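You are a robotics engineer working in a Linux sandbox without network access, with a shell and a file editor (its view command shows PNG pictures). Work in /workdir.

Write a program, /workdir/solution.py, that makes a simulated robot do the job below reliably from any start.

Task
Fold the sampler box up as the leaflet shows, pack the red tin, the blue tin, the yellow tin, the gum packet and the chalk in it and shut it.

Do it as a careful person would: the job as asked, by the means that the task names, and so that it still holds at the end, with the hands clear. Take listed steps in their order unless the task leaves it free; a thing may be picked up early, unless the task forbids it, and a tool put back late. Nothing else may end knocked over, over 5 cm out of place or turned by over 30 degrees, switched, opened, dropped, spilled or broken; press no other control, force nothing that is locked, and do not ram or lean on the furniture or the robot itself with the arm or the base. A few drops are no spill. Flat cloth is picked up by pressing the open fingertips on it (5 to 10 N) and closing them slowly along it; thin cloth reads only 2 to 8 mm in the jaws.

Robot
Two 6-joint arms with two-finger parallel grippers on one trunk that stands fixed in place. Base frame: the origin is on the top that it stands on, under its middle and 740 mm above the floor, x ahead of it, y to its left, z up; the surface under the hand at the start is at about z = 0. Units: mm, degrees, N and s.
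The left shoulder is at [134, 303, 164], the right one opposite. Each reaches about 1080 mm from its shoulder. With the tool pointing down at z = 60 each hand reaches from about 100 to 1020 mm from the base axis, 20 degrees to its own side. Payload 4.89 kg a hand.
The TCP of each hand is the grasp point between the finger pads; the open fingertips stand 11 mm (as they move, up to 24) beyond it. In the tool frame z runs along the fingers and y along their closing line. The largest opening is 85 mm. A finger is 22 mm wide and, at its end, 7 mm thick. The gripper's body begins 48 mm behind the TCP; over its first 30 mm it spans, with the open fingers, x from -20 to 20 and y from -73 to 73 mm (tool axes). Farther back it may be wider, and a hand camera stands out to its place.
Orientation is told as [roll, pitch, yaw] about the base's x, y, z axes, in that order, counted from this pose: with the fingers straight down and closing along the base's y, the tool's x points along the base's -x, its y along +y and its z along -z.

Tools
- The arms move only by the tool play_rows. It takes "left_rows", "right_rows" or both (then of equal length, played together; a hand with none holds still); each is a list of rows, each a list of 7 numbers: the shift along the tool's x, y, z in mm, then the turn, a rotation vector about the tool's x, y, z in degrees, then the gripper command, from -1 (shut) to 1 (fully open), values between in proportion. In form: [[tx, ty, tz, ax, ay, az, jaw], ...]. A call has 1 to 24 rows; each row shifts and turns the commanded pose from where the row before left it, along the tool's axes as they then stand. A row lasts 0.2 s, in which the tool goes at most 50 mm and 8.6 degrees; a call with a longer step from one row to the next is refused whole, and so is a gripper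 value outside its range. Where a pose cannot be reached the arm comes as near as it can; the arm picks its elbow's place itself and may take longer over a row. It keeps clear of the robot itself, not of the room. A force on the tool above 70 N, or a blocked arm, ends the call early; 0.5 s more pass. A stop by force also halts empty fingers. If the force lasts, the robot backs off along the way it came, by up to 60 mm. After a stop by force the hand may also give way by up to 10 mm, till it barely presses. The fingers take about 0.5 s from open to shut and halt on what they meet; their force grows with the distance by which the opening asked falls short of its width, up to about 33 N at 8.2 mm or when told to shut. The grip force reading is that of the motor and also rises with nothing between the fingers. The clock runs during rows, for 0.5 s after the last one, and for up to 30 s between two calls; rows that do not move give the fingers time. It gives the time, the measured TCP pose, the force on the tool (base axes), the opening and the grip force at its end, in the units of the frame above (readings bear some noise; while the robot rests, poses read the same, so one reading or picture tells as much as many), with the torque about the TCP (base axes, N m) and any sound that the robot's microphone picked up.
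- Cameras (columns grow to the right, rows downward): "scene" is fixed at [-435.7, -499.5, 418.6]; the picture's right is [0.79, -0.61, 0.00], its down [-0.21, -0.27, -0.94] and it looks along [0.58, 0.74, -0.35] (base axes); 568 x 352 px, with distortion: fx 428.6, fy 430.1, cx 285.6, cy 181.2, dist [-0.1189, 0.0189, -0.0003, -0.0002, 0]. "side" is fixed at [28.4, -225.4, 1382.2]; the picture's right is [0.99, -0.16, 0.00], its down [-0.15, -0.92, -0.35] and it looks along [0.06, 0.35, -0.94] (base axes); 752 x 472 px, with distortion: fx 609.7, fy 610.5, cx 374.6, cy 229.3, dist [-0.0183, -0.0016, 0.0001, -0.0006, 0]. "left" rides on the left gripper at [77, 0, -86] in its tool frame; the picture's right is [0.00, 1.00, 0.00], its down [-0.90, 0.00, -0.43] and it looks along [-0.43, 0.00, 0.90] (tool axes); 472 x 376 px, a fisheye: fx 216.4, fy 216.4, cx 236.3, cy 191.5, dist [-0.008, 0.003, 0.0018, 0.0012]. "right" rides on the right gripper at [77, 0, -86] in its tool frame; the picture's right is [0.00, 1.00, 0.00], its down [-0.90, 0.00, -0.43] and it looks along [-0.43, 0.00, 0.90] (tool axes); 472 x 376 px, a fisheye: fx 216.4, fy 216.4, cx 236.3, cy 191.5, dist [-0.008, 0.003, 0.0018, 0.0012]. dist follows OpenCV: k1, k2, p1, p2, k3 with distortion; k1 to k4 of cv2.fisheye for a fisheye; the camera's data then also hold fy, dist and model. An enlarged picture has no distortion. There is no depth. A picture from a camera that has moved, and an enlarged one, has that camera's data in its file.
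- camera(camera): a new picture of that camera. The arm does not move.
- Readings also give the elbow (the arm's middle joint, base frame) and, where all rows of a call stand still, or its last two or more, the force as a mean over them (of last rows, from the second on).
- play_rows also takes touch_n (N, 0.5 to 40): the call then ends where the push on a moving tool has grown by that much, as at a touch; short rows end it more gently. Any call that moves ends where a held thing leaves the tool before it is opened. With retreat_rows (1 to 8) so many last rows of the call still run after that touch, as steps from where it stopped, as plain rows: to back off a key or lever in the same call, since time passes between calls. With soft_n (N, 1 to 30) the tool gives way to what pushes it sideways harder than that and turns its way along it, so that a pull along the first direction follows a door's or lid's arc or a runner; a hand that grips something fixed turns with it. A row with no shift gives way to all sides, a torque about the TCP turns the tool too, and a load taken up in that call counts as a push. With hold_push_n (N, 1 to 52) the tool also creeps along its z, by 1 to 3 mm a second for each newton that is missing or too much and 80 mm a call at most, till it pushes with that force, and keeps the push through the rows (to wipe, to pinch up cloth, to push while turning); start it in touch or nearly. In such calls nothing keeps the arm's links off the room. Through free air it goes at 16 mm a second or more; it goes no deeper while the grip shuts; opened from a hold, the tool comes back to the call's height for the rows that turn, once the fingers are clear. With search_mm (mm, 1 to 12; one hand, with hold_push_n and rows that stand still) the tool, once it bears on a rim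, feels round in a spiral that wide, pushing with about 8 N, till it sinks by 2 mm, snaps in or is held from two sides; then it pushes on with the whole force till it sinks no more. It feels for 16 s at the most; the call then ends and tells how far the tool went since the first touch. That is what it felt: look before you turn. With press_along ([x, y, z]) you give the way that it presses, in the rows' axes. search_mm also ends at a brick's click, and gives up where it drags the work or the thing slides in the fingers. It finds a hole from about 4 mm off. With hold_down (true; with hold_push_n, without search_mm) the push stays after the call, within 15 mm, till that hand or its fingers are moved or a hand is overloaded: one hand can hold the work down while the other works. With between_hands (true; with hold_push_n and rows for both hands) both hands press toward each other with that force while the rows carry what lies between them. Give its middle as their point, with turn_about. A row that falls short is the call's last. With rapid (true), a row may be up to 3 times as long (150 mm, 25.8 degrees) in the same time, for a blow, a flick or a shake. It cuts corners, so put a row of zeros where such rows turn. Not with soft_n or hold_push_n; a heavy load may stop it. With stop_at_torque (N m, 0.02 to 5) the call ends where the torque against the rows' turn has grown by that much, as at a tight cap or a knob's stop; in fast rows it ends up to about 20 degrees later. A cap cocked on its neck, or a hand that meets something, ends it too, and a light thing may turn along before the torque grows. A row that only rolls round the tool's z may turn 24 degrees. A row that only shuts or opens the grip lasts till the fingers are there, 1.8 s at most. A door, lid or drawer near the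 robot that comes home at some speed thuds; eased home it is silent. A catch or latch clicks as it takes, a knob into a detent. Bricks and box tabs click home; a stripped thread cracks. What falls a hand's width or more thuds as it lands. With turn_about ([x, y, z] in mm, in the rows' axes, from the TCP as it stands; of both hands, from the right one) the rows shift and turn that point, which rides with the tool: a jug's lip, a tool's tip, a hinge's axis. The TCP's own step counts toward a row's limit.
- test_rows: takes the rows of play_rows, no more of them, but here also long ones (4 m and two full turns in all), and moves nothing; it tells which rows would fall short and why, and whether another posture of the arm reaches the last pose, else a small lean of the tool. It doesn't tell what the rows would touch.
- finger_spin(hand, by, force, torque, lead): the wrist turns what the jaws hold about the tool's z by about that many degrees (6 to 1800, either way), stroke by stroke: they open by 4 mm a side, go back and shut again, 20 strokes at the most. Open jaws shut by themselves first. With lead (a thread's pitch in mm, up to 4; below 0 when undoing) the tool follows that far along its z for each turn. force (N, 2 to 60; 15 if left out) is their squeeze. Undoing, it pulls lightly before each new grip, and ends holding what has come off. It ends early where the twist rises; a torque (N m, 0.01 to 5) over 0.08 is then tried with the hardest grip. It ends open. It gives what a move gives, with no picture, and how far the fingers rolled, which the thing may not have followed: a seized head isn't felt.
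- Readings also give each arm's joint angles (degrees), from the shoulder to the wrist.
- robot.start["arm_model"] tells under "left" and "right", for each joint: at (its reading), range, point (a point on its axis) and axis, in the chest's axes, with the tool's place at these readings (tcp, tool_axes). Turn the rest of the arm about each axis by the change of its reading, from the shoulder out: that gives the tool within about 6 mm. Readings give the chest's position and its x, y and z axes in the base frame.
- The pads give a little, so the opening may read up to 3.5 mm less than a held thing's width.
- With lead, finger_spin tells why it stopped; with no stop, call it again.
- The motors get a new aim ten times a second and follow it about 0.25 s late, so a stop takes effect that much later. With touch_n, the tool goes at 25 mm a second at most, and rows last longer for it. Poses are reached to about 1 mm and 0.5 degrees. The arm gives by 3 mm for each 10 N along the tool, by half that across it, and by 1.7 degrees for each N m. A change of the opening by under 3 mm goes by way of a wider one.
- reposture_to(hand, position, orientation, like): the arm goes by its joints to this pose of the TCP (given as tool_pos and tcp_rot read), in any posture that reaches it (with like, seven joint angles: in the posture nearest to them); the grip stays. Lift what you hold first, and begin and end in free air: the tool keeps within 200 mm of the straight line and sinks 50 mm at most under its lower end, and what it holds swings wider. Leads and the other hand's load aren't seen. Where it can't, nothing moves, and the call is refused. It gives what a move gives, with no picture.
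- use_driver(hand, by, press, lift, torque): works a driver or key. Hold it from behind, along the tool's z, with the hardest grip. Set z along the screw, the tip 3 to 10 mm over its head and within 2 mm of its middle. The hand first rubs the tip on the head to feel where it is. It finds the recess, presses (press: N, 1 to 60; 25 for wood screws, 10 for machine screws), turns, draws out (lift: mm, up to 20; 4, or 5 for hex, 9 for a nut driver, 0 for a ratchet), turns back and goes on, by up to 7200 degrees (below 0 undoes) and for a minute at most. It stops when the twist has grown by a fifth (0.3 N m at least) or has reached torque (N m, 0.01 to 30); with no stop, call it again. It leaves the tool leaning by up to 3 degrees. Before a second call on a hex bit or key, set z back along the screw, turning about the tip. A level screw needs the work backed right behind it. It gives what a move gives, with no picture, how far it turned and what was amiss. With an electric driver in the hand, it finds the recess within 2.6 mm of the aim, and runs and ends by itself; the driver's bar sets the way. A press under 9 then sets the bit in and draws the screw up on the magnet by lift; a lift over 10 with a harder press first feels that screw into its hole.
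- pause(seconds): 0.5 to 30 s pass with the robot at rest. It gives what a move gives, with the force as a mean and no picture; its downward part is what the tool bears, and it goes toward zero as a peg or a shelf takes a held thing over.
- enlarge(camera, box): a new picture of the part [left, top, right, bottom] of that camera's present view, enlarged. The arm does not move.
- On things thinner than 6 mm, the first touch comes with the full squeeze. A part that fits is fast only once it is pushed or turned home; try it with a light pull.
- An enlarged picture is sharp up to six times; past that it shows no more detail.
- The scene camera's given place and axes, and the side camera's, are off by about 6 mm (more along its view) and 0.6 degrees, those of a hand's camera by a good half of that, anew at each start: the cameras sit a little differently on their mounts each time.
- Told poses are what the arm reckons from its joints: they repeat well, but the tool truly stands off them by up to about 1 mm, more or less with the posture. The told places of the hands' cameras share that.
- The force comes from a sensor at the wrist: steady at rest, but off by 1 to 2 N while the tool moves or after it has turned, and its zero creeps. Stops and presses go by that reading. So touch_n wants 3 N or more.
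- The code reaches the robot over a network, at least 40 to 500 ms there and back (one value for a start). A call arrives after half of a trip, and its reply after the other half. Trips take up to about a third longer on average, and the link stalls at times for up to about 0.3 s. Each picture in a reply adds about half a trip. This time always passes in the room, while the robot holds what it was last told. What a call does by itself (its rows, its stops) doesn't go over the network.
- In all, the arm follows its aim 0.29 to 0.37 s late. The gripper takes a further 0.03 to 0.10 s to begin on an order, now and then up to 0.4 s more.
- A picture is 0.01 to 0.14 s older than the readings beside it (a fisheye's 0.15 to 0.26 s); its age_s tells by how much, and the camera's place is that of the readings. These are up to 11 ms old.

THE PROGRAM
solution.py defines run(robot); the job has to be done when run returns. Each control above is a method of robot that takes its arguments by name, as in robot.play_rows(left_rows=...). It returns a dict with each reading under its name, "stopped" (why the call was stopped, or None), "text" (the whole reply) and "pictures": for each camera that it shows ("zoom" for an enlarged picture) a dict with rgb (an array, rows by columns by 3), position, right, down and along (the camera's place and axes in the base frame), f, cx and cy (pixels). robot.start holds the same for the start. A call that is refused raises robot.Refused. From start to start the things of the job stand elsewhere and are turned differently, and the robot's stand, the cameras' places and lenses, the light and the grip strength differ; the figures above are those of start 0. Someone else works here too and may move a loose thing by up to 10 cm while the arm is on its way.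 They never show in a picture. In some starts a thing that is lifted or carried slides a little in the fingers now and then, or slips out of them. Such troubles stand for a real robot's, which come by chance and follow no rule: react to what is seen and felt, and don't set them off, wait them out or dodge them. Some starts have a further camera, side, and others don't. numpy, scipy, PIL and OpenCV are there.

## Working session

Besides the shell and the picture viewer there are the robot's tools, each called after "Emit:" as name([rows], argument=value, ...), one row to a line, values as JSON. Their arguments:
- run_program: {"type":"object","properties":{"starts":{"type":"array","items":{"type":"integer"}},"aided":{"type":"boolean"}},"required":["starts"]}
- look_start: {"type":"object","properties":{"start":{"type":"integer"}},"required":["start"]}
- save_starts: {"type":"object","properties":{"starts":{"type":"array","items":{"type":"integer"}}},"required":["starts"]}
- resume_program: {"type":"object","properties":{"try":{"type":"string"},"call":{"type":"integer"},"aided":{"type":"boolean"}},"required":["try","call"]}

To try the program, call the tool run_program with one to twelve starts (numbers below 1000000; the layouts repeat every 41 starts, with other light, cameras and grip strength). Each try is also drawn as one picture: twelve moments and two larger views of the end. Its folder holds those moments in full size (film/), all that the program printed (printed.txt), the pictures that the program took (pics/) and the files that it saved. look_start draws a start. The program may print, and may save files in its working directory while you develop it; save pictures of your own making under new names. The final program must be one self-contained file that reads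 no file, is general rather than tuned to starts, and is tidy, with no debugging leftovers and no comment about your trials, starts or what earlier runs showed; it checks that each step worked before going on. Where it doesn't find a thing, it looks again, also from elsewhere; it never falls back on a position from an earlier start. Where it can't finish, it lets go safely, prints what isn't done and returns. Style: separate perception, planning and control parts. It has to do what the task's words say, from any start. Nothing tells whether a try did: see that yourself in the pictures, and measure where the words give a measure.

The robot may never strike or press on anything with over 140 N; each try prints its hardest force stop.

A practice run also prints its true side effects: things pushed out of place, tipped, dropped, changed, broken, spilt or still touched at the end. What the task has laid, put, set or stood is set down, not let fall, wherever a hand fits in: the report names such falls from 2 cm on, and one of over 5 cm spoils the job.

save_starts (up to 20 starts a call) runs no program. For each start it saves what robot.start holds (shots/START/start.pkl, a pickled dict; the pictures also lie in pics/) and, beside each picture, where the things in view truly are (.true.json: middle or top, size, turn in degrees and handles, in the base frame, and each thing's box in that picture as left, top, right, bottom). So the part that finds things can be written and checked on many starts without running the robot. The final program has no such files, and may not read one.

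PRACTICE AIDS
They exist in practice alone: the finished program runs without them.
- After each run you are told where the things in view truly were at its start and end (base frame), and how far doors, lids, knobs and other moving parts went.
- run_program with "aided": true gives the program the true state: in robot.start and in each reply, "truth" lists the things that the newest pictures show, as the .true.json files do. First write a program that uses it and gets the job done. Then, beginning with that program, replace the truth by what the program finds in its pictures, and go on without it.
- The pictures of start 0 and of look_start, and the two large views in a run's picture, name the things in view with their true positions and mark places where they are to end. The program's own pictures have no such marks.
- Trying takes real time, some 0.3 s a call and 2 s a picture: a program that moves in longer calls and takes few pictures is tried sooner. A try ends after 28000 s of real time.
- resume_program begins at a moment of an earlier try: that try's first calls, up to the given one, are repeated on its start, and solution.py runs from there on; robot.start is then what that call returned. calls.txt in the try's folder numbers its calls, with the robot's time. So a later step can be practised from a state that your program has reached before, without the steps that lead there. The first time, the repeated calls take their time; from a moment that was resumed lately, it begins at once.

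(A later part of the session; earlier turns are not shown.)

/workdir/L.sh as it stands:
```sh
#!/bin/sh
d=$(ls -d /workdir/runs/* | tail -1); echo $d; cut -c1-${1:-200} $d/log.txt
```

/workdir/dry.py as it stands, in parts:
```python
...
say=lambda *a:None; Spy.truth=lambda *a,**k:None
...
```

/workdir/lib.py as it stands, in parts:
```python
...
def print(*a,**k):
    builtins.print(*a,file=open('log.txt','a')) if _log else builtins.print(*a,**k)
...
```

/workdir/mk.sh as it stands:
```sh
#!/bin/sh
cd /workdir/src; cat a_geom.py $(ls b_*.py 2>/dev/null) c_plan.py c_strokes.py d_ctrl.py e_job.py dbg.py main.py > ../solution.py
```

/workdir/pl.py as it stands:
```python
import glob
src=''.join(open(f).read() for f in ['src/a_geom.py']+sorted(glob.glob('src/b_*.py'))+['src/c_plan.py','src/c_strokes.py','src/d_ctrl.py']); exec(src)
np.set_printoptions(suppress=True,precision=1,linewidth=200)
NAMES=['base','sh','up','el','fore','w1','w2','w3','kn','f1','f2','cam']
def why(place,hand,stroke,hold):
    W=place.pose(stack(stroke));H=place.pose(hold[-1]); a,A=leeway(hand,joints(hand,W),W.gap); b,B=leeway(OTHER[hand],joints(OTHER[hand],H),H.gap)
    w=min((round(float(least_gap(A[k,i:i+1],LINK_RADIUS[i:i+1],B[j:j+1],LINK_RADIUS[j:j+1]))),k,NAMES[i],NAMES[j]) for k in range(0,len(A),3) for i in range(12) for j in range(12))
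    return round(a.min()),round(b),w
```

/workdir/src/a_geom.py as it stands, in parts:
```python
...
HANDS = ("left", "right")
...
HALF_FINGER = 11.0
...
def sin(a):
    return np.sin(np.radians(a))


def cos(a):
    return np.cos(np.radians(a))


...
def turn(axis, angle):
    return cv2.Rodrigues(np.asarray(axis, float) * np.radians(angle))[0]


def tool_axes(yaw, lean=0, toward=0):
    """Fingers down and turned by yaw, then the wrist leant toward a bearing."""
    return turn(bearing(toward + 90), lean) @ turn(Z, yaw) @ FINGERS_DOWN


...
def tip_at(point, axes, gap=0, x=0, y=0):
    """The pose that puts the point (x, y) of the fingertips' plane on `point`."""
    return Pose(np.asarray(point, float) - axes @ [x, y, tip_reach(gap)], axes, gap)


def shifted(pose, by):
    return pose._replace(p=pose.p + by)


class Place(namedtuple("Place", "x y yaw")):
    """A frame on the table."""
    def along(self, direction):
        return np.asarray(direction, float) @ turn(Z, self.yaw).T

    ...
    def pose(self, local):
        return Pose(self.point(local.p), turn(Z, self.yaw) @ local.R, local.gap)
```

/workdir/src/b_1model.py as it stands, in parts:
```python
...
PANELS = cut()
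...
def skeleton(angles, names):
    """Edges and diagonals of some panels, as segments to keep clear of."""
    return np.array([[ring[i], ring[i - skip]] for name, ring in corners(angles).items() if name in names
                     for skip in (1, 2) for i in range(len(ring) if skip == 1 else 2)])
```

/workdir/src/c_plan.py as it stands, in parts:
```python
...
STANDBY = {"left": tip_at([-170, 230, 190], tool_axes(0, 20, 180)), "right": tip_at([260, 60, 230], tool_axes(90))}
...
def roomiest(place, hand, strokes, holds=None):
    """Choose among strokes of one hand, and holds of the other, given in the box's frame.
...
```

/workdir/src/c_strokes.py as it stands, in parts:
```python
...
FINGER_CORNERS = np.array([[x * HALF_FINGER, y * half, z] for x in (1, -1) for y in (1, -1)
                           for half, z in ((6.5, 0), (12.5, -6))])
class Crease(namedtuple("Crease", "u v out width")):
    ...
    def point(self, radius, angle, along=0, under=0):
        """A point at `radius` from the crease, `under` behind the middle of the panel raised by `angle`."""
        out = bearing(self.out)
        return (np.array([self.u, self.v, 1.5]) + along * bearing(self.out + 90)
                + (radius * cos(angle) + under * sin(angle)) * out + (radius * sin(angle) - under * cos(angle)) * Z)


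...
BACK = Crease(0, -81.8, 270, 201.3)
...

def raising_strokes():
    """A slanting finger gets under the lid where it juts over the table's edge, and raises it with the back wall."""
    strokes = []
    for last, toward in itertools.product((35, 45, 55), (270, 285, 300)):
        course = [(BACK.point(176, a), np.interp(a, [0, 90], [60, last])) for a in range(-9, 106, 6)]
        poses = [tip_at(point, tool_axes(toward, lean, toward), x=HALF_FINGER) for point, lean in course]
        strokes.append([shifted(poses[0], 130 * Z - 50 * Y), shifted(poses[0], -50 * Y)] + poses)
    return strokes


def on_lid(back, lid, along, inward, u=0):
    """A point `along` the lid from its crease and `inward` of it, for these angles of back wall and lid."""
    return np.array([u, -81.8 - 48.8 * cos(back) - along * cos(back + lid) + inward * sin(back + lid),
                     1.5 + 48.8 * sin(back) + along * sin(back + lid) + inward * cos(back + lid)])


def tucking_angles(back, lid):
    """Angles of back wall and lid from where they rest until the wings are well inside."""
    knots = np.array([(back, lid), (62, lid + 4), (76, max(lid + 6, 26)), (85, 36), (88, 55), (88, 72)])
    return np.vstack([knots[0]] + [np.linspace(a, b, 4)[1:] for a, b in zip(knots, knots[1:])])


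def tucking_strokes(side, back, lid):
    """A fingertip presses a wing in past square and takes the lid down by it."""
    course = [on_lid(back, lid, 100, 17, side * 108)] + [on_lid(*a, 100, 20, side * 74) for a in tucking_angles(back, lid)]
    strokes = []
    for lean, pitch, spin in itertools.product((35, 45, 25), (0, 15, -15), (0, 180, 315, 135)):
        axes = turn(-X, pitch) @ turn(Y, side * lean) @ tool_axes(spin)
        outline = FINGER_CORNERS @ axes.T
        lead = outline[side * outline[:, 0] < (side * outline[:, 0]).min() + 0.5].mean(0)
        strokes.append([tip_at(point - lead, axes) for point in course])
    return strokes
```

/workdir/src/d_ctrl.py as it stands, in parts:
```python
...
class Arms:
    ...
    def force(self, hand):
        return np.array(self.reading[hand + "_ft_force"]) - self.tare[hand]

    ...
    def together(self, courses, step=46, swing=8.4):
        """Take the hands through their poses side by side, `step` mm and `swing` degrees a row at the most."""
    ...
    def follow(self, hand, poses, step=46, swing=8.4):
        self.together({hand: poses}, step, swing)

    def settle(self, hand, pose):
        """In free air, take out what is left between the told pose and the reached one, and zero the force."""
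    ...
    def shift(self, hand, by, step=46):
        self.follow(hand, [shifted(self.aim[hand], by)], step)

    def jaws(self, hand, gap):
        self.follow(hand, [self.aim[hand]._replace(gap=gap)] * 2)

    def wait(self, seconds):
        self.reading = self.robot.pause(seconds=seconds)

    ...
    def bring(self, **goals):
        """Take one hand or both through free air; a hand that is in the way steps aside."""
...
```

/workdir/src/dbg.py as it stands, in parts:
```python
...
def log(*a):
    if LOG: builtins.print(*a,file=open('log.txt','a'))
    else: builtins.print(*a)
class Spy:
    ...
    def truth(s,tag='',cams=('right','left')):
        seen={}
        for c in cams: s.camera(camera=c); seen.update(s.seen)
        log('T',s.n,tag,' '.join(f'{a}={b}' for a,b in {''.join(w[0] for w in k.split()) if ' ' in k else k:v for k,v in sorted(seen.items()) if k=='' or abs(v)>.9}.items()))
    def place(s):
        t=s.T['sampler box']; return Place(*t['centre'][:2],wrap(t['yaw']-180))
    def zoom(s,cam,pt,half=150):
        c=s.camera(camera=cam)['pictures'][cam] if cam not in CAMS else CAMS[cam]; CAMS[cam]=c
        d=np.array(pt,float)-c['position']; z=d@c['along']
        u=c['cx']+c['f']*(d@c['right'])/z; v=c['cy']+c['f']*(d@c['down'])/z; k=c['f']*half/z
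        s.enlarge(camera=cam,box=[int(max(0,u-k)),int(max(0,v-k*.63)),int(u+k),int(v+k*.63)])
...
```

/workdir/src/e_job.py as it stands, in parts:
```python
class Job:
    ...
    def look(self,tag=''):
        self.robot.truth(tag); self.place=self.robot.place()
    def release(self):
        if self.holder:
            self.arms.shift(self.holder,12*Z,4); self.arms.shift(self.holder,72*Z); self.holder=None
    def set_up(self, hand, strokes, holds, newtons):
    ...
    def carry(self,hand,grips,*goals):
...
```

View /workdir/m.png

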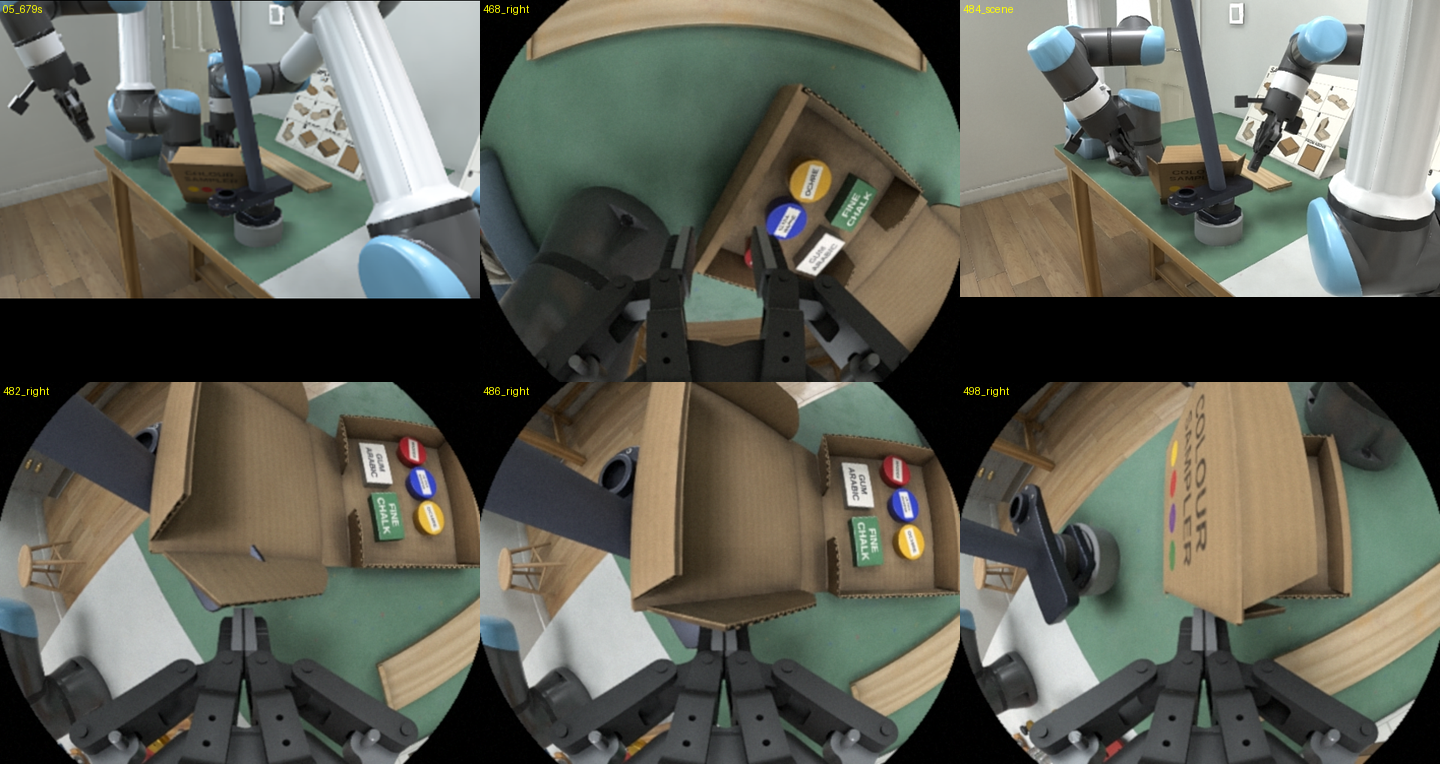

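```bash
cd /workdir
python3 - <<'E'
s=open('src/c_strokes.py').read()
a=s.index('def raising_strokes')
s=s[:a]+'''def on_lid(back, lid, along, inward, u=0):
    """A point `along` the lid from its crease and `inward` of it, for these angles of back wall and lid."""
    return np.array([u, -81.8 - 48.8 * cos(back) - along * cos(back + lid) + inward * sin(back + lid),
                     1.5 + 48.8 * sin(back) + along * sin(back + lid) + inward * cos(back + lid)])


def raising_strokes():
    """A slanting finger gets under the lid where it juts over the table's edge, and raises it with the back wall."""
    strokes = []
    for last, toward in itertools.product((40, 50, 60), (270, 285, 300)):
        course = [(BACK.point(176, a), np.interp(a, [0, 90], [60, last])) for a in range(-12, 91, 6)]
        course += [(on_lid(90, a, 127, -1.5), last) for a in range(6, 37, 6)]
        poses = [tip_at(point, tool_axes(toward, lean, toward), x=HALF_FINGER) for point, lean in course]
        strokes.append([shifted(poses[0], 130 * Z - 50 * Y), shifted(poses[0], -50 * Y)] + poses)
    return strokes


def tucking_angles(back, lid):
    """Angles of back wall and lid until the wings are well inside.

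    The lid's crease is bent from the outset, for then the push goes down and the box does not slide.
    """
    knots = np.array([(back, lid), (back + 4, 36), (70, 37), (90, 38), (90, 55), (90, 72)])
    return np.vstack([knots[0]] + [np.linspace(a, b, 4)[1:] for a, b in zip(knots, knots[1:])])


def tucking_strokes(side, back, lid, wing):
    """A fingertip presses a wing in past square and takes the lid down by it."""
    def on_wing(angles, fold, off):
        return on_lid(*angles, 100, 28 * sin(fold) - off * cos(fold), side * (77.4 + 28 * cos(fold) + off * sin(fold)))

    course = [on_wing((back, lid), wing, 12)] + [on_wing((back, lid), a, 1.5) for a in np.linspace(wing, 100, 5)]
    course += [on_wing(angles, 100, 1.5) for angles in tucking_angles(back, lid)[1:]]
    strokes = []
    for lean, pitch, spin in itertools.product((45, 55), (0, 15, -15, 30, -30), (0, 180)):
        axes = turn(-X, pitch) @ turn(Y, side * lean) @ tool_axes(spin)
        outline = FINGER_CORNERS @ axes.T
        lead = outline[side * outline[:, 0] < (side * outline[:, 0]).min() + 0.5].mean(0)
        strokes.append([tip_at(point - lead, axes) for point in course])
    return strokes


'''
open('src/c_strokes.py','w').write(s)
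E
cat > src/main.py <<'E'
def tuck(robot,j):
    arms=j.arms; robot.truth('',('right','left','scene','side')); T_=robot.T
    b,l=T_['back wall']['now'],T_['lid']['now']
    A={**{k:90 for k in PANELS},'back':b,'lid':l,('wing',1):52,('wing',-1):52}
    arms.hurdles=j.place.point(skeleton(A,['lid','flap',('wing',1),('wing',-1)]))
    st={}
    for h,s in(('right',1),('left',-1)):
        S=tucking_strokes(s,b,l,52); room,i,_=roomiest(j.place,h,S); log(h,room,i); st[h]=[j.place.pose(p) for p in S[i]]
    arms.bring(**{h:shifted(st[h][0],70*Z) for h in HANDS})
    arms.together({h:st[h][:1] for h in HANDS})
    for h in HANDS: arms.settle(h,st[h][0])
    def T(tag=''):
        for h in HANDS: say(arms,h,j.place)
        robot.truth(tag,('right','left','scene'))
    T('ready')
    arms.together({h:st[h][1:6] for h in HANDS},5); T()
    for k in range(6,21,3):
        arms.together({h:st[h][k:k+3] for h in HANDS},6); T()
    arms.together({h:[shifted(st[h][-1],j.place.along([25*s,0,5])),shifted(st[h][-1],j.place.along([30*s,0,60]))] for h,s in(('right',1),('left',-1))},8); T('off')
    arms.wait(5); T()
    robot.zoom('scene',j.place.point([0,0,50]),200)
def main(robot):
    j=Job(robot); arms=j.arms; j.place=Place(115,227,-92); j.holder='right'
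    robot.T.setdefault('back wall',{})['now']=48; robot.T.setdefault('lid',{})['now']=20
    for h in HANDS: arms.aim[h]=arms.aim[h]._replace(gap=0)
    h='left'
    t=tip_at([0,15,3],tool_axes(90,30,90),x=-11)
    st=j.set_up(h,raising_strokes(),[[shifted(t,75*Z),t]],20)
    arms.follow(h,st[1:3]); arms.follow(h,st[3:],14); say(arms,h,j.place); j.look('raised'); arms.wait(15)
    arms.follow(h,st[:10:-1],20); arms.shift(h,j.place.along([0,-40,40])); j.release(); j.look('let go')
    STANDBY['left']=tip_at([-250,230,200],tool_axes(0,20,180))
    arms.bring(left=STANDBY['left'])
    h='right'
    for (x,y,w),(u,v) in zip(((316,402,39),(306,333,39),(295,264,39),(284,188,32),(271,105,32)),((-44,22),(0,22),(44,22),(-30,-38),(30,-38))):
        g=tip_at([x,y,15],tool_axes(81),w+4); o=g._replace(gap=w+20)
        arms.bring(right=shifted(o,75*Z)); arms.follow(h,[o]); arms.jaws(h,0); arms.shift(h,75*Z)
        d=j.place.pose(tip_at([u,v,9.5],tool_axes(180),w+4))._replace(gap=0)
        arms.follow(h,[shifted(d,80*Z),shifted(d,10*Z)]); arms.follow(h,[d],4); arms.jaws(h,w+8); arms.shift(h,80*Z)
    j.look()
    grips=[tip_at([50,78.8,22],tool_axes(180),34)]
    j.carry('right',grips,(112,205,-70),(110,198,-45),(110,198,-20),(105,205,-8))
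    j.look('carried')
    tuck(robot,j)
E
./mk.sh; python3 dry.py 0
```

```text
room -13 6 0
TIGHT 13 (-14, 'both')
TIGHT 14 (-14, 'both')
TIGHT 21 (-2, 'right')
TIGHT 29 (7, 'right')
carry room 35.0 0
right 35.0 0
left 28.357039859957993 14
calls 77 rows 438 cpu 3.734506845474243
```

```bash
cd /workdir && cat > t.py <<'E'
from pl import *
S=raising_strokes(); t=tip_at([0,15,3],tool_axes(90,30,90),x=-11)
for P in [(115,227,-92),(100,215,-92),(90,200,-92),(100,200,-85)]:
    P=Place(*P)
    print(P,[why(P,'left',S[i],[t]) for i in (3,6,7)])
E
python3 t.py
```

```text
Place(x=115, y=227, yaw=-92) [(22, 68, (-2, 24, 'f1', 'cam')), (7, 68, (-3, 24, 'f1', 'cam')), (7, 68, (-3, 24, 'f1', 'cam'))]
Place(x=100, y=215, yaw=-92) [(22, 68, (-2, 24, 'f1', 'cam')), (7, 68, (-3, 24, 'f1', 'cam')), (8, 68, (-3, 24, 'f1', 'cam'))]
Place(x=90, y=200, yaw=-92) [(22, 68, (-2, 24, 'f1', 'cam')), (7, 68, (-3, 24, 'f1', 'cam')), (8, 68, (-3, 24, 'f1', 'cam'))]
Place(x=100, y=200, yaw=-85) [(22, 68, (-2, 24, 'f1', 'cam')), (7, 68, (-3, 24, 'f1', 'cam')), (11, 68, (-3, 24, 'f1', 'cam'))]
```

```bash
cd /workdir && sed -i 's/tool_axes(90,30,90),x=-11/tool_axes(270,28,90),x=11/' src/main.py && sed -i 's/itertools.product((40, 50, 60), (270, 285, 300))/itertools.product((35, 45, 55), (270, 285, 300))/' src/c_strokes.py && ./mk.sh; python3 dry.py 0
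```

```text
room 35 0 0
TIGHT 22 (-2, 'right')
TIGHT 30 (7, 'right')
carry room 35.0 0
right 35.0 0
left 28.357039859957993 14
calls 78 rows 455 cpu 3.34797739982605
```

Emit:
resume_program(try="027_start0", call=320, aided=true)

```text
start 0: the program ran to its end; ended at 717 s after 122 calls; force stops 1, the hardest at 89 N; side effects: sampler front is still touched; sampler right dust is still touched; sampler left dust is still touched; picture: runs/029_start0/film.png
truly, at the start (base frame, mm): sampler box middle [72.0, 183.0, 2.0], turned 174.0 degrees; tin middle [316.0, 402.0, 18.0], turned -114.0 degrees; sampler box inside top [71.0, 182.0, 3.0], turned 174.0 degrees; tin middle [306.0, 333.0, 18.0], turned -99.0 degrees; tin middle [295.0, 264.0, 18.0], turned -84.0 degrees; gum packet middle [284.0, 188.0, 18.0], turned -99.0 degrees; chalk middle [271.0, 105.0, 18.0], turned -99.0 degrees; leaflet middle [520.0, 219.0, 133.0], turned -99.0 degrees; order board middle [294.0, 254.0, 7.0], turned -99.0 degrees; sampler box left back ear middle [165.0, 67.0, 2.0], turned to 0.0 degrees (shut 90.0, open 0.0); sampler box left side middle [177.0, 172.0, 2.0], turned to 0.0 degrees (shut 90.0, open 0.0); sampler box left lid wing middle [144.0, -35.0, 2.0], turned to 0.0 degrees (shut 90.0, open 0.0); tube socket middle [359.0, -230.0, 21.0], turned -90.0 degrees; yoke middle [284.0, -222.0, 16.0], turned -90.0 degrees; empty paint tube middle [189.0, -198.0, 45.0], turned -90.0 degrees; sampler box left front ear middle [188.0, 279.0, 2.0], turned to -0.0 degrees (shut 90.0, open 0.0)
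truly, at the end (base frame, mm): sampler box middle [109.0, 229.0, 2.0], turned 172.0 degrees; tin middle [69.0, 256.0, 12.0], turned -23.0 degrees; sampler box inside top [109.0, 228.0, 3.0], turned 172.0 degrees; tin middle [112.0, 250.0, 12.0], turned -9.0 degrees; tin middle [156.0, 243.0, 12.0], turned 6.0 degrees; gum packet middle [73.0, 212.0, 12.0], turned -25.0 degrees; chalk middle [136.0, 202.0, 12.0], turned 10.0 degrees; sampler box right lid wing middle [14.0, 241.0, 67.0], turned to 6.6 degrees (shut 90.0, open 0.0); sampler box left lid wing middle [203.0, 214.0, 67.0], turned to 6.5 degrees (shut 90.0, open 0.0); sampler box right side middle [28.0, 241.0, 26.0], turned to 88.2 degrees (shut 90.0, open 0.0); sampler box left side middle [190.0, 218.0, 26.0], turned to 88.2 degrees (shut 90.0, open 0.0); sampler box right back ear middle [40.0, 176.0, 26.0], turned to 125.4 degrees (shut 90.0, open 0.0); sampler box left back ear middle [160.0, 159.0, 26.0], turned to 125.9 degrees (shut 90.0, open 0.0); sampler box lid middle [108.0, 224.0, 68.0], turned to 74.1 degrees (shut 90.0, open 0.0); sampler box lid flap middle [120.0, 305.0, 69.0], turned to 81.0 degrees (shut 90.0, open 0.0); order board middle [294.0, 254.0, 7.0], turned -99.0 degrees
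truly, parts that move: sampler box left back ear turns from 90 (shut) to 0 (open) degrees: 0 at the start, 0 to 139.5 on the way, 125.9 at the end; sampler box left side turns from 90 (shut) to 0 (open) degrees: 0 at the start, 0 to 89.3 on the way, 88.2 at the end; sampler box left lid wing turns from 90 (shut) to 0 (open) degrees: 0 at the start, 0 to 89.4 on the way, 6.5 at the end; sampler box left front ear turns from 90 (shut) to 0 (open) degrees: -0 at the start, -0 to -0 on the way, -0 at the end; sampler box wall top turns from 90 (shut) to 0 (open) degrees: 90.9 at the start, 88.5 to 90.9 on the way, 88.5 at the end; sampler box inner wall turns from 90 (shut) to 0 (open) degrees: 88.3 at the start, 88.3 to 91 on the way, 90.6 at the end; sampler box front wall turns from 90 (shut) to 0 (open) degrees: 89.4 at the start, 89.4 to 89.9 on the way, 89.4 at the end; sampler box right side turns from 90 (shut) to 0 (open) degrees: 89.3 at the start, 88 to 89.3 on the way, 88.2 at the end
```

```bash
cd /workdir && ./L.sh 220
```

```text
/workdir/runs/029_start0
room 35 0 0
   15 hold r tip [-0.4  5.6  7.6] err [-0.2  0.4  6.3] F [ 2.8 -1.1 17.8] gap 0.0
   18  l tip [ -1.1 -17.6 147.6] err [-1.  -0.3 -0. ] F [ 1.7 -5.1 -5.2] gap 0.0
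T 20 raised =([113.0, 226.0, 2.0], -92.0, 0) bw=90.5 fw=89.4 iw=89.7 llw=50.7 ls=89.2 lid=35.8 lf=83.8 rlw=52.8 rs=89.2 wt=89.5
T 27 let go =([113.0, 226.0, 2.0], -92.0, 0) fw=89.4 iw=89.7 lbe=89.7 ls=89.2 lid=17.4 lf=84.1 rbe=86.4 rs=89.2 wt=89.4
T 71  =([113.0, 226.0, 2.0], -92.0, 0) bw=45.5 iw=89.7 lbe=89.7 llw=50.7 ls=89.2 lid=17.4 rbe=86.4 rs=89.2 wt=89.4
carry room 35.0 0
   77 grip r tip [50.4 79.  21. ] err [0.4 0.2 0.1] F [-0.   0.4 -0.3] gap 9.6
T 82 carried =([103.0, 205.0, 2.0], -8.0, 0) bw=44.3 fw=89.4 iw=90.6 lbe=89.7 ls=89.2 rbe=86.3 rs=89.2 wt=88.5
T 86  =([103.0, 205.0, 2.0], -8.0, 0) bw=44.3 fw=89.4 iw=90.6 lbe=89.7 ls=89.2 rbe=86.3 rs=89.2 wt=88.5
right 35.0 0
left 28.132262985048165 10
   98  l tip [-110.  -151.6  120.6] err [ 0.4 -0.4 -1.1] F [-0.2  0.2 -0.4] gap 0.0
   98  r tip [ 112.3 -150.8  122.4] err [ 0.5  0.5 -0.5] F [0. 0. 0.] gap 0.0
T 101 ready =([103.0, 205.0, 2.0], -8.0, 0) bw=44.3 lbe=89.7 llw=50.7 ls=89.2 lid=17.1 lf=84.1 rbe=86.3 rlw=52.8 rs=89.2
   102  l tip [ -80.3 -139.5  127.4] err [-0.   0.  -0.5] F [-1.1  0.   0.1] gap 0.0
   102  r tip [  81.9 -139.4  128.7] err [ 0.2  0.3 -0.3] F [ 1.1 -0.5  0.2] gap 0.0
T 105  =([103.0, 205.0, 2.0], -8.0, 0) bw=57.5 lbe=89.6 llw=50.9 ls=89.2 lid=18.8 lf=84.1 rbe=87.0 rlw=53.0 rs=89.2
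   106  l tip [-80.4 -95.8 131. ] err [-0.1  0.7 -0.3] F [-0.1 -0.2  0. ] gap 0.0
   106  r tip [ 81.7 -96.3 132.4] err [-0.   0.3 -0.1] F [ 1.  -1.4  0.1] gap 0.0
T 109  =([103.0, 205.0, 2.0], -8.0, 0) bw=72.6 lbe=89.6 llw=50.9 ls=89.2 lid=22.6 lf=84.1 rbe=88.3 rlw=53.0 rs=89.2
   110  l tip [-80.2 -42.5 125.2] err [ 0.1  0.1 -0.7] F [-0.3 -0.6  0.3] gap 0.0
   110  r tip [ 81.6 -42.9 126.6] err [-0.2 -0.1 -0.6] F [ 0.7 -0.3  0.7] gap 0.0
T 113  =([103.0, 206.0, 2.0], -9.0, 0) bw=90.5 lbe=90.0 llw=50.9 ls=89.2 lid=28.2 lf=84.1 rbe=90.0 rlw=53.0 rs=89.2
   114  l tip [-79.9   2.  103.1] err [ 0.3  0.2 -0. ] F [ 0.1 -0.8  1.1] gap 0.0
   114  r tip [ 82.6   1.2 104.4] err [ 0.9 -0.4  0.1] F [ 1.3 -1.1  2.7] gap 0.0
T 117  =([107.0, 226.0, 2.0], -8.0, 0) bw=90.6 lbe=91.4 llw=47.7 ls=89.0 lid=48.4 lf=84.1 rbe=90.9 rlw=47.8 rs=89.0
   118  l tip [-81.1  14.8  77.2] err [-0.8 -1.3  1.3] F [-2.1 -3.4  4.8] gap 0.0
   118  r tip [82.3 15.1 77. ] err [ 0.6 -0.9 -0.2] F [ 1.3 -0.2  2.3] gap 0.0
T 121  =([109.0, 229.0, 2.0], -9.0, 0) lbe=136.0 llw=6.1 ls=88.1 lid=73.6 lf=82.1 rbe=135.6 rlw=6.5 rs=88.1
   !! 122 ['stops so far: 1, the hardest at 89 N', 'stopped in row 6 (left hand): the force on the tool passed its limit at 89 N (the readings are from after the stop); the commanded pose is now the measured one']
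Traceback (most recent call last):
  File "solution.py", line 697, in run
    try: main(Spy(robot))
         ~~~~^^^^^^^^^^^^
  File "solution.py", line 742, in main
    tuck(robot,j)
    ~~~~^^^^^^^^^
  File "solution.py", line 717, in tuck
    arms.together({h:st[h][k:k+3] for h in HANDS},6); T()
    ~~~~~~~~~~~~~^^^^^^^^^^^^^^^^^^^^^^^^^^^^^^^^^^^
  File "solution.py", line 527, in together
    raise Trouble("a move was stopped: " + stopped)
<run_path>.Trouble: a move was stopped: stopped in row 6 (left hand): the force on the tool passed its limit at 89 N (the readings are from after the stop); the commanded pose is now the measured one
```

```bash
cd /workdir
python3 - <<'E'
s=open('src/c_strokes.py').read()
a=s.index('def tucking_strokes')
s=s[:a]+'''def tucking_strokes(side, back, lid, wing):
    """The long edge of a fingertip bears on a wing's edge, presses it in past square and takes the lid down by it."""
    def beside(fold, off):
        return on_lid(back, lid, 108, 37.6 * sin(fold) - 12, side * (78.9 + 37.6 * cos(fold) + off))

    course = [beside(wing, 10)] + [beside(fold, 0) for fold in np.linspace(wing, 90, 4)]
    course += [on_lid(*angles, 108, 25, side * 74) for angles in tucking_angles(back, lid)]
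    strokes = []
    for lean, pitch, spin in itertools.product((50, 58, 44), (-10, 5, -25), (90, 270)):
        axes = turn(-X, pitch) @ turn(Y, side * lean) @ tool_axes(spin)
        outline = FINGER_CORNERS @ axes.T
        lead = outline[(side * outline[:, 0] + 0.1 * outline[:, 1]).argmin()]
        strokes.append([tip_at(point - lead, axes) for point in course])
    return strokes


'''
s=s.replace("(90, 55), (90, 72)","(90, 52), (90, 66)")
open('src/c_strokes.py','w').write(s)
s=open('src/main.py').read()
s=s[:s.index('def main')]+'''def main(robot):
    j=Job(robot); arms=j.arms; j.place=Place(103,205,-8)
    robot.T.setdefault('back wall',{})['now']=44.3; robot.T.setdefault('lid',{})['now']=17.1
    arms.aim['left']=arms.aim['left']._replace(gap=0)
    tuck(robot,j)
'''
open('src/main.py','w').write(s)
E
./mk.sh; python3 dry.py 0
```

```text
right 35.0 0
left 35.0 6
calls 11 rows 122 cpu 1.3424077033996582
```

Emit:
resume_program(try="029_start0", call=406, aided=true)

```text
start 0: the program ran to its end; ended at 733 s after 52 calls; force stops 0; side effects: none; picture: runs/030_start0/film.png
truly, at the start (base frame, mm): sampler box middle [72.0, 183.0, 2.0], turned 174.0 degrees; tin middle [316.0, 402.0, 18.0], turned -114.0 degrees; sampler box inside top [71.0, 182.0, 3.0], turned 174.0 degrees; tin middle [306.0, 333.0, 18.0], turned -99.0 degrees; tin middle [295.0, 264.0, 18.0], turned -84.0 degrees; gum packet middle [284.0, 188.0, 18.0], turned -99.0 degrees; chalk middle [271.0, 105.0, 18.0], turned -99.0 degrees; leaflet middle [520.0, 219.0, 133.0], turned -99.0 degrees; order board middle [294.0, 254.0, 7.0], turned -99.0 degrees; sampler box left back ear middle [165.0, 67.0, 2.0], turned to 0.0 degrees (shut 90.0, open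 0.0); sampler box left side middle [177.0, 172.0, 2.0], turned to 0.0 degrees (shut 90.0, open 0.0); sampler box left lid wing middle [144.0, -35.0, 2.0], turned to 0.0 degrees (shut 90.0, open 0.0); tube socket middle [359.0, -230.0, 21.0], turned -90.0 degrees; yoke middle [284.0, -222.0, 16.0], turned -90.0 degrees; empty paint tube middle [189.0, -198.0, 45.0], turned -90.0 degrees; sampler box left front ear middle [188.0, 279.0, 2.0], turned to -0.0 degrees (shut 90.0, open 0.0)
truly, at the end (base frame, mm): sampler box middle [102.0, 208.0, 2.0], turned 172.0 degrees; tin middle [63.0, 237.0, 12.0], turned -23.0 degrees; sampler box inside top [102.0, 206.0, 3.0], turned 172.0 degrees; tin middle [106.0, 230.0, 12.0], turned -9.0 degrees; tin middle [150.0, 223.0, 12.0], turned 6.0 degrees; gum packet middle [67.0, 176.0, 12.0], turned -8.0 degrees; chalk middle [125.0, 166.0, 12.0], turned -9.0 degrees; sampler box right lid wing middle [25.0, 216.0, 75.0], turned to 86.9 degrees (shut 90.0, open 0.0); sampler box left lid wing middle [179.0, 193.0, 75.0], turned to 86.9 degrees (shut 90.0, open 0.0); sampler box right side middle [21.0, 220.0, 26.0], turned to 89.1 degrees (shut 90.0, open 0.0); sampler box left side middle [183.0, 196.0, 26.0], turned to 89.1 degrees (shut 90.0, open 0.0); sampler box lid flap middle [111.0, 269.0, 113.0], turned to 84.1 degrees (shut 90.0, open 0.0); sampler box lid middle [100.0, 193.0, 89.0], turned to 58.2 degrees (shut 90.0, open 0.0); order board middle [294.0, 254.0, 7.0], turned -99.0 degrees; sampler box wall top middle [114.0, 286.0, 50.0], turned to 88.5 degrees (shut 90.0, open 0.0); sampler box right back ear middle [37.0, 139.0, 26.0], turned to 90.0 degrees (shut 90.0, open 0.0)
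truly, parts that move: sampler box left back ear turns from 90 (shut) to 0 (open) degrees: 0 at the start, 0 to 90 on the way, 90 at the end; sampler box left side turns from 90 (shut) to 0 (open) degrees: 0 at the start, 0 to 89.2 on the way, 89.1 at the end; sampler box left lid wing turns from 90 (shut) to 0 (open) degrees: 0 at the start, 0 to 97.5 on the way, 86.9 at the end; sampler box left front ear turns from 90 (shut) to 0 (open) degrees: -0 at the start, -0 to -0 on the way, -0 at the end; sampler box lid turns from 90 (shut) to 0 (open) degrees: 0 at the start, 0 to 59.1 on the way, 58.2 at the end; sampler box back wall turns from 90 (shut) to 0 (open) degrees: -0.1 at the start, -0.1 to 90.5 on the way, 74.4 at the end; sampler box lid flap turns from 90 (shut) to 0 (open) degrees: 93.5 at the start, 83.8 to 93.5 on the way, 84.1 at the end; sampler box right lid wing turns from 90 (shut) to 0 (open) degrees: 52.9 at the start, 52.8 to 97 on the way, 86.9 at the end
```

```bash
cd /workdir && ./L.sh 220
```

```text
/workdir/runs/030_start0
T 4  =([103.0, 205.0, 2.0], -8.0, 0) bw=44.3 fw=89.4 iw=90.6 lbe=89.7 ls=89.2 rbe=86.3 rs=89.2 wt=88.5
right 35.0 0
left 35.0 6
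   15  l tip [-115.3 -141.3  135.3] err [ 0.2 -0.1 -0.1] F [-0.2  0.4  0.4] gap 0.0
   15  r tip [ 116.  -141.6  136.1] err [-0.2 -0.2  0.3] F [0. 0. 0.] gap 0.0
T 18 ready =([103.0, 205.0, 2.0], -8.0, 0) bw=44.3 lbe=89.7 llw=50.7 ls=89.2 lid=17.1 lf=84.1 rbe=86.3 rlw=52.8 rs=89.2
   19  l tip [ -78.2 -134.6  139.4] err [-0.7  0.2  0.6] F [-4.4 -1.  -0.6] gap 0.0
   19  r tip [  79.  -134.4  140. ] err [0.7 0.5 0.7] F [4.5 0.3 0.7] gap 0.0
T 22  =([103.0, 205.0, 2.0], -8.0, 0) bw=43.7 lbe=89.6 llw=93.5 ls=89.2 lid=17.1 lf=84.1 rbe=86.3 rlw=96.3 rs=89.2
   23  l tip [-77.6 -89.2 144.8] err [-0.2 -0.8  0.4] F [-3.6 -1.3  2. ] gap 0.0
   23  r tip [ 78.3 -89.1 145.4] err [ 0.  -0.5  0.6] F [ 4.6 -0.6  2.1] gap 0.0
T 26  =([103.0, 205.0, 2.0], -8.0, 0) bw=51.3 lbe=89.6 llw=94.7 ls=89.2 lid=29.9 lf=84.1 rbe=86.4 rlw=97.0 rs=89.2
   27  l tip [-77.5 -32.  140.5] err [-0.1 -0.7  0.6] F [-3.8 -0.7  0. ] gap 0.0
   27  r tip [ 77.6 -31.6 140.4] err [-0.7 -0.1  0.2] F [ 4.  -1.1  1.6] gap 0.0
T 30  =([103.0, 205.0, 2.0], -8.0, 0) bw=74.4 lbe=89.6 llw=96.3 ls=89.2 lid=28.3 lf=84.1 rbe=88.4 rlw=96.6 rs=89.2
   31  l tip [-77.3  15.3 117.3] err [ 0.  -0.8  0.7] F [-3.6  0.4  1.8] gap 0.0
   31  r tip [ 77.1  15.1 116.5] err [-1.2 -0.9 -0.4] F [ 4.1 -0.1  1.3] gap 0.0
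T 34  =([103.0, 208.0, 2.0], -8.0, 0) lbe=90.0 llw=97.5 ls=89.2 lid=32.5 lf=84.1 rbe=90.0 rlw=96.6 rs=89.2 wt=88.5
   35  l tip [-77.2  29.4  94.7] err [ 0.2 -1.1  1.1] F [-3.7 -1.4  1.2] gap 0.0
   35  r tip [77.8 29.6 94.1] err [-0.4 -0.6  0. ] F [ 3.4 -0.1  0. ] gap 0.0
T 38  =([103.0, 208.0, 2.0], -8.0, 0) iw=90.6 llw=96.5 ls=89.2 lid=45.6 lf=84.1 rbe=90.0 rlw=96.3 rs=89.2 wt=88.5
   39  l tip [-77.1  38.1  68.3] err [ 0.3 -0.6  0.4] F [-2.2 -1.1  1.8] gap 0.0
   39  r tip [77.4 37.8 68.2] err [-0.8 -0.8 -0.2] F [4.  0.9 2. ] gap 0.0
T 42  =([103.0, 208.0, 2.0], -8.0, 0) fw=89.4 iw=90.6 llw=96.9 ls=89.2 lid=59.1 lf=84.1 rlw=96.7 rs=89.2 wt=88.5
   43  l tip [-106.4   38.6  128.7] err [ 1.  -0.2  0.8] F [-0.3 -0.8 -0.1] gap 0.0
   43  r tip [106.8  37.6 127.6] err [-1.4 -0.9 -0.8] F [ 0.   0.5 -0.5] gap 0.0
T 46 off =([102.0, 208.0, 2.0], -8.0, 0) llw=86.9 ls=89.1 lid=58.2 lf=84.1 rbe=90.0 rlw=86.9 rs=89.1 wt=88.5
   47  l tip [-106.3   38.4  128.6] err [ 1.  -0.4  0.7] F [-0.5 -0.6  0.1] gap 0.0
   47  r tip [106.8  37.7 127.4] err [-1.4 -0.8 -1. ] F [ 0.6 -0.3  0.3] gap 0.0
T 50  =([102.0, 208.0, 2.0], -8.0, 0) llw=86.9 ls=89.1 lid=58.2 lf=84.1 rbe=90.0 rlw=86.9 rs=89.1 wt=88.5
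```

```bash
cd /workdir && python3 - <<'E'
s=open('src/main.py').read()
s=s[:s.index('def main')]+'''def main(robot):
    j=Job(robot); arms=j.arms; j.place=Place(102,208,-8); h='right'
    for k in HANDS: arms.aim[k]=arms.aim[k]._replace(gap=0)
    def T(tag=''):
        for k in HANDS: say(arms,k,j.place)
        robot.truth(tag,('right','left','scene'))
    ax=tool_axes(0,20,0)
    P=lambda b,l: j.place.pose(tip_at(on_lid(b,l,115,-1.5,15),ax,x=-11))
    arms.shift(h,70*Z)
    arms.follow(h,[shifted(P(74,58),50*Z),shifted(P(74,58),10*Z)]); arms.settle(h,arms.aim[h])
    arms.follow(h,[P(74,58),P(78,66),P(80,74),P(82,80)],6); T()
    for b,l in((82,84),(83,87),(85,89),(88,89),(90,90),(91,90),(92,90.5)):
        arms.follow(h,[P(b,l)],4); T()
        if arms.force(h)[2]>12: break
    arms.wait(5); arms.shift(h,60*Z,6); T('off')
    for k in range(3): arms.wait(10); T()
    robot.zoom('scene',j.place.point([0,0,50]),150); robot.zoom('side',j.place.point([0,0,50]),150)
'''
open('src/main.py','w').write(s)
E
./mk.sh; tail -1 runs/030*/calls.txt
```

```text
458 733.2 s enlarge
```

Emit:
resume_program(try="030_start0", call=456, aided=true)

```text
start 0: the program ran to its end; ended at 796 s after 38 calls; force stops 0; side effects: none; picture: runs/031_start0/film.png
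truly, at the start (base frame, mm): sampler box middle [72.0, 183.0, 2.0], turned 174.0 degrees; tin middle [316.0, 402.0, 18.0], turned -114.0 degrees; sampler box inside top [71.0, 182.0, 3.0], turned 174.0 degrees; tin middle [306.0, 333.0, 18.0], turned -99.0 degrees; tin middle [295.0, 264.0, 18.0], turned -84.0 degrees; gum packet middle [284.0, 188.0, 18.0], turned -99.0 degrees; chalk middle [271.0, 105.0, 18.0], turned -99.0 degrees; leaflet middle [520.0, 219.0, 133.0], turned -99.0 degrees; order board middle [294.0, 254.0, 7.0], turned -99.0 degrees; sampler box left back ear middle [165.0, 67.0, 2.0], turned to 0.0 degrees (shut 90.0, open 0.0); sampler box left side middle [177.0, 172.0, 2.0], turned to 0.0 degrees (shut 90.0, open 0.0); sampler box left lid wing middle [144.0, -35.0, 2.0], turned to 0.0 degrees (shut 90.0, open 0.0); tube socket middle [359.0, -230.0, 21.0], turned -90.0 degrees; yoke middle [284.0, -222.0, 16.0], turned -90.0 degrees; empty paint tube middle [189.0, -198.0, 45.0], turned -90.0 degrees; sampler box left front ear middle [188.0, 279.0, 2.0], turned to -0.0 degrees (shut 90.0, open 0.0)
truly, at the end (base frame, mm): sampler box middle [104.0, 211.0, 2.0], turned 172.0 degrees; sampler box lid middle [103.0, 206.0, 64.0], turned to 78.5 degrees (shut 90.0, open 0.0); sampler box right lid wing middle [27.0, 223.0, 47.0], turned to 87.4 degrees (shut 90.0, open 0.0); sampler box lid flap middle [115.0, 289.0, 62.0], turned to 72.0 degrees (shut 90.0, open 0.0); sampler box wall top middle [115.0, 289.0, 50.0], turned to 88.5 degrees (shut 90.0, open 0.0); sampler box right side middle [23.0, 223.0, 26.0], turned to 89.1 degrees (shut 90.0, open 0.0); sampler box left lid wing middle [181.0, 201.0, 47.0], turned to 87.4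 degrees (shut 90.0, open 0.0); sampler box inner wall middle [114.0, 285.0, 26.0], turned to 90.6 degrees (shut 90.0, open 0.0); sampler box right front ear middle [63.0, 297.0, 26.0], turned to 89.6 degrees (shut 90.0, open 0.0); sampler box front wall middle [115.0, 292.0, 26.0], turned to 89.4 degrees (shut 90.0, open 0.0); sampler box left side middle [185.0, 200.0, 26.0], turned to 89.1 degrees (shut 90.0, open 0.0); sampler box back wall middle [92.0, 131.0, 26.0], turned to 90.5 degrees (shut 90.0, open 0.0); sampler box left back ear middle [147.0, 126.0, 26.0], turned to 90.0 degrees (shut 90.0, open 0.0); sampler box right back ear middle [38.0, 142.0, 26.0], turned to 90.0 degrees (shut 90.0, open 0.0); order board middle [294.0, 254.0, 7.0], turned -99.0 degrees; leaflet middle [520.0, 219.0, 133.0], turned -99.0 degrees
truly, parts that move: sampler box left back ear turns from 90 (shut) to 0 (open) degrees: 0 at the start, 0 to 90 on the way, 90 at the end; sampler box left side turns from 90 (shut) to 0 (open) degrees: 0 at the start, 0 to 89.2 on the way, 89.1 at the end; sampler box left lid wing turns from 90 (shut) to 0 (open) degrees: 0 at the start, 0 to 97.5 on the way, 87.4 at the end; sampler box left front ear turns from 90 (shut) to 0 (open) degrees: -0 at the start, -0 to -0 on the way, -0 at the end; sampler box wall top turns from 90 (shut) to 0 (open) degrees: 88.5 at the start, 88.5 to 88.5 on the way, 88.5 at the end; sampler box inner wall turns from 90 (shut) to 0 (open) degrees: 90.6 at the start, 90.6 to 90.6 on the way, 90.6 at the end; sampler box front wall turns from 90 (shut) to 0 (open) degrees: 89.4 at the start, 89.3 to 89.4 on the way, 89.4 at the end; sampler box right side turns from 90 (shut) to 0 (open) degrees: 89.2 at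 the start, 89.1 to 89.2 on the way, 89.1 at the end
```

```bash
cd /workdir && ./L.sh 220 | grep -v " l tip"
```

```text
/workdir/runs/031_start0
   7  r tip [ 5.  20.3 90.5] err [ 0.3  0.1 -0.1] F [ 0.3 -1.   2. ] gap 0.0
T 10  =([103.0, 210.0, 2.0], -8.0, 0) bw=90.5 fw=89.4 iw=90.6 llw=87.2 ls=89.1 lid=70.4 lf=84.1 rlw=87.2 rs=89.1 wt=88.5
   11  r tip [ 4.8 22.8 83.1] err [0.1 0.3 0.2] F [-0.2 -0.6  2.1] gap 0.0
T 14  =([103.0, 210.0, 2.0], -8.0, 0) fw=89.4 iw=90.6 llw=87.3 ls=89.1 lid=74.5 lf=84.1 rlw=87.3 rs=89.1 wt=88.5
   15  r tip [ 5.3 24.5 81.8] err [ 0.6 -0.7  6.6] F [-2.5 -8.4 18.4] gap 0.0
T 18  =([103.0, 211.0, 2.0], -8.0, 0) fw=89.3 iw=90.6 llw=87.3 ls=89.1 lid=74.7 lf=82.9 rlw=87.3 rs=89.1 wt=88.5
   20  r tip [  4.9  25.3 134.7] err [ 0.2  0.1 -0.5] F [-0.7 -0.4  0.2] gap 0.0
T 23 off =([104.0, 211.0, 2.0], -8.0, 0) fw=89.4 iw=90.6 llw=87.4 ls=89.1 lid=78.5 lf=72.0 rlw=87.4 rs=89.1 wt=88.5
   24  r tip [  4.9  25.3 134.7] err [ 0.2  0.1 -0.5] F [-0.5  0.   0.3] gap 0.0
T 27  =([104.0, 211.0, 2.0], -8.0, 0) fw=89.4 iw=90.6 llw=87.4 ls=89.1 lid=78.5 lf=72.0 rlw=87.4 rs=89.1 wt=88.5
   28  r tip [  4.9  25.3 134.7] err [ 0.2  0.1 -0.5] F [-0.2 -0.1  0.1] gap 0.0
T 31  =([104.0, 211.0, 2.0], -8.0, 0) fw=89.4 iw=90.6 llw=87.4 ls=89.1 lid=78.5 lf=72.0 rlw=87.4 rs=89.1 wt=88.5
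   32  r tip [  4.9  25.3 134.7] err [ 0.2  0.1 -0.5] F [-0.4  0.6 -0.1] gap 0.0
T 35  =([104.0, 211.0, 2.0], -8.0, 0) fw=89.4 iw=90.6 llw=87.4 ls=89.1 lid=78.5 lf=72.0 rlw=87.4 rs=89.1 wt=88.5
```

```bash
cd /workdir && sed -i 's/\[P(74,58),P(78,66),P(80,74),P(82,80)\]/[P(74,58),P(72,72),P(70,84),P(70,92)]/; s/((82,84),(83,87),(85,89),(88,89),(90,90),(91,90),(92,90.5))/((70,96),(72,98),(76,98),(80,97),(84,95),(86,94),(88,93),(90,92))/' src/main.py; ./mk.sh
```

```text
(no output)
```

Emit:
resume_program(try="030_start0", call=456, aided=true)

```text
start 0: the program ran to its end; ended at 796 s after 38 calls; force stops 0; side effects: none; picture: runs/032_start0/film.png
truly, at the start (base frame, mm): sampler box middle [72.0, 183.0, 2.0], turned 174.0 degrees; tin middle [316.0, 402.0, 18.0], turned -114.0 degrees; sampler box inside top [71.0, 182.0, 3.0], turned 174.0 degrees; tin middle [306.0, 333.0, 18.0], turned -99.0 degrees; tin middle [295.0, 264.0, 18.0], turned -84.0 degrees; gum packet middle [284.0, 188.0, 18.0], turned -99.0 degrees; chalk middle [271.0, 105.0, 18.0], turned -99.0 degrees; leaflet middle [520.0, 219.0, 133.0], turned -99.0 degrees; order board middle [294.0, 254.0, 7.0], turned -99.0 degrees; sampler box left back ear middle [165.0, 67.0, 2.0], turned to 0.0 degrees (shut 90.0, open 0.0); sampler box left side middle [177.0, 172.0, 2.0], turned to 0.0 degrees (shut 90.0, open 0.0); sampler box left lid wing middle [144.0, -35.0, 2.0], turned to 0.0 degrees (shut 90.0, open 0.0); tube socket middle [359.0, -230.0, 21.0], turned -90.0 degrees; yoke middle [284.0, -222.0, 16.0], turned -90.0 degrees; empty paint tube middle [189.0, -198.0, 45.0], turned -90.0 degrees; sampler box left front ear middle [188.0, 279.0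, 2.0], turned to -0.0 degrees (shut 90.0, open 0.0)
truly, at the end (base frame, mm): sampler box middle [103.0, 210.0, 2.0], turned 172.0 degrees; sampler box lid middle [102.0, 204.0, 65.0], turned to 78.1 degrees (shut 90.0, open 0.0); sampler box right lid wing middle [26.0, 222.0, 47.0], turned to 87.3 degrees (shut 90.0, open 0.0); sampler box lid flap middle [115.0, 288.0, 62.0], turned to 72.8 degrees (shut 90.0, open 0.0); sampler box wall top middle [115.0, 288.0, 50.0], turned to 88.5 degrees (shut 90.0, open 0.0); sampler box right side middle [22.0, 222.0, 26.0], turned to 89.1 degrees (shut 90.0, open 0.0); sampler box left lid wing middle [180.0, 200.0, 47.0], turned to 87.3 degrees (shut 90.0, open 0.0); sampler box inner wall middle [114.0, 284.0, 26.0], turned to 90.6 degrees (shut 90.0, open 0.0); sampler box right front ear middle [62.0, 296.0, 26.0], turned to 89.6 degrees (shut 90.0, open 0.0); sampler box front wall middle [115.0, 291.0, 26.0], turned to 89.4 degrees (shut 90.0, open 0.0); sampler box left side middle [184.0, 198.0, 26.0], turned to 89.1 degrees (shut 90.0, open 0.0); sampler box back wall middle [91.0, 130.0, 26.0], turned to 90.5 degrees (shut 90.0, open 0.0); sampler box left back ear middle [146.0, 125.0, 26.0], turned to 90.0 degrees (shut 90.0, open 0.0); sampler box right back ear middle [37.0, 141.0, 26.0], turned to 90.0 degrees (shut 90.0, open 0.0); order board middle [294.0, 254.0, 7.0], turned -99.0 degrees; leaflet middle [520.0, 219.0, 133.0], turned -99.0 degrees
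truly, parts that move: sampler box left back ear turns from 90 (shut) to 0 (open) degrees: 0 at the start, 0 to 90 on the way, 90 at the end; sampler box left side turns from 90 (shut) to 0 (open) degrees: 0 at the start, 0 to 89.1 on the way, 89.1 at the end; sampler box left lid wing turns from 90 (shut) to 0 (open) degrees: 0 at the start, 0 to 87.3 on the way, 87.3 at the end; sampler box left front ear turns from 90 (shut) to 0 (open) degrees: -0 at the start, -0 to -0 on the way, -0 at the end; sampler box right lid wing turns from 90 (shut) to 0 (open) degrees: 86.9 at the start, 86.9 to 87.3 on the way, 87.3 at the end; sampler box right side turns from 90 (shut) to 0 (open) degrees: 89.1 at the start, 89.1 to 89.1 on the way, 89.1 at the end; sampler box lid flap turns from 90 (shut) to 0 (open) degrees: 84.1 at the start, 72.8 to 84.1 on the way, 72.8 at the end; sampler box lid turns from 90 (shut) to 0 (open) degrees: 58.2 at the start, 58.2 to 78.1 on the way, 78.1 at the end
```

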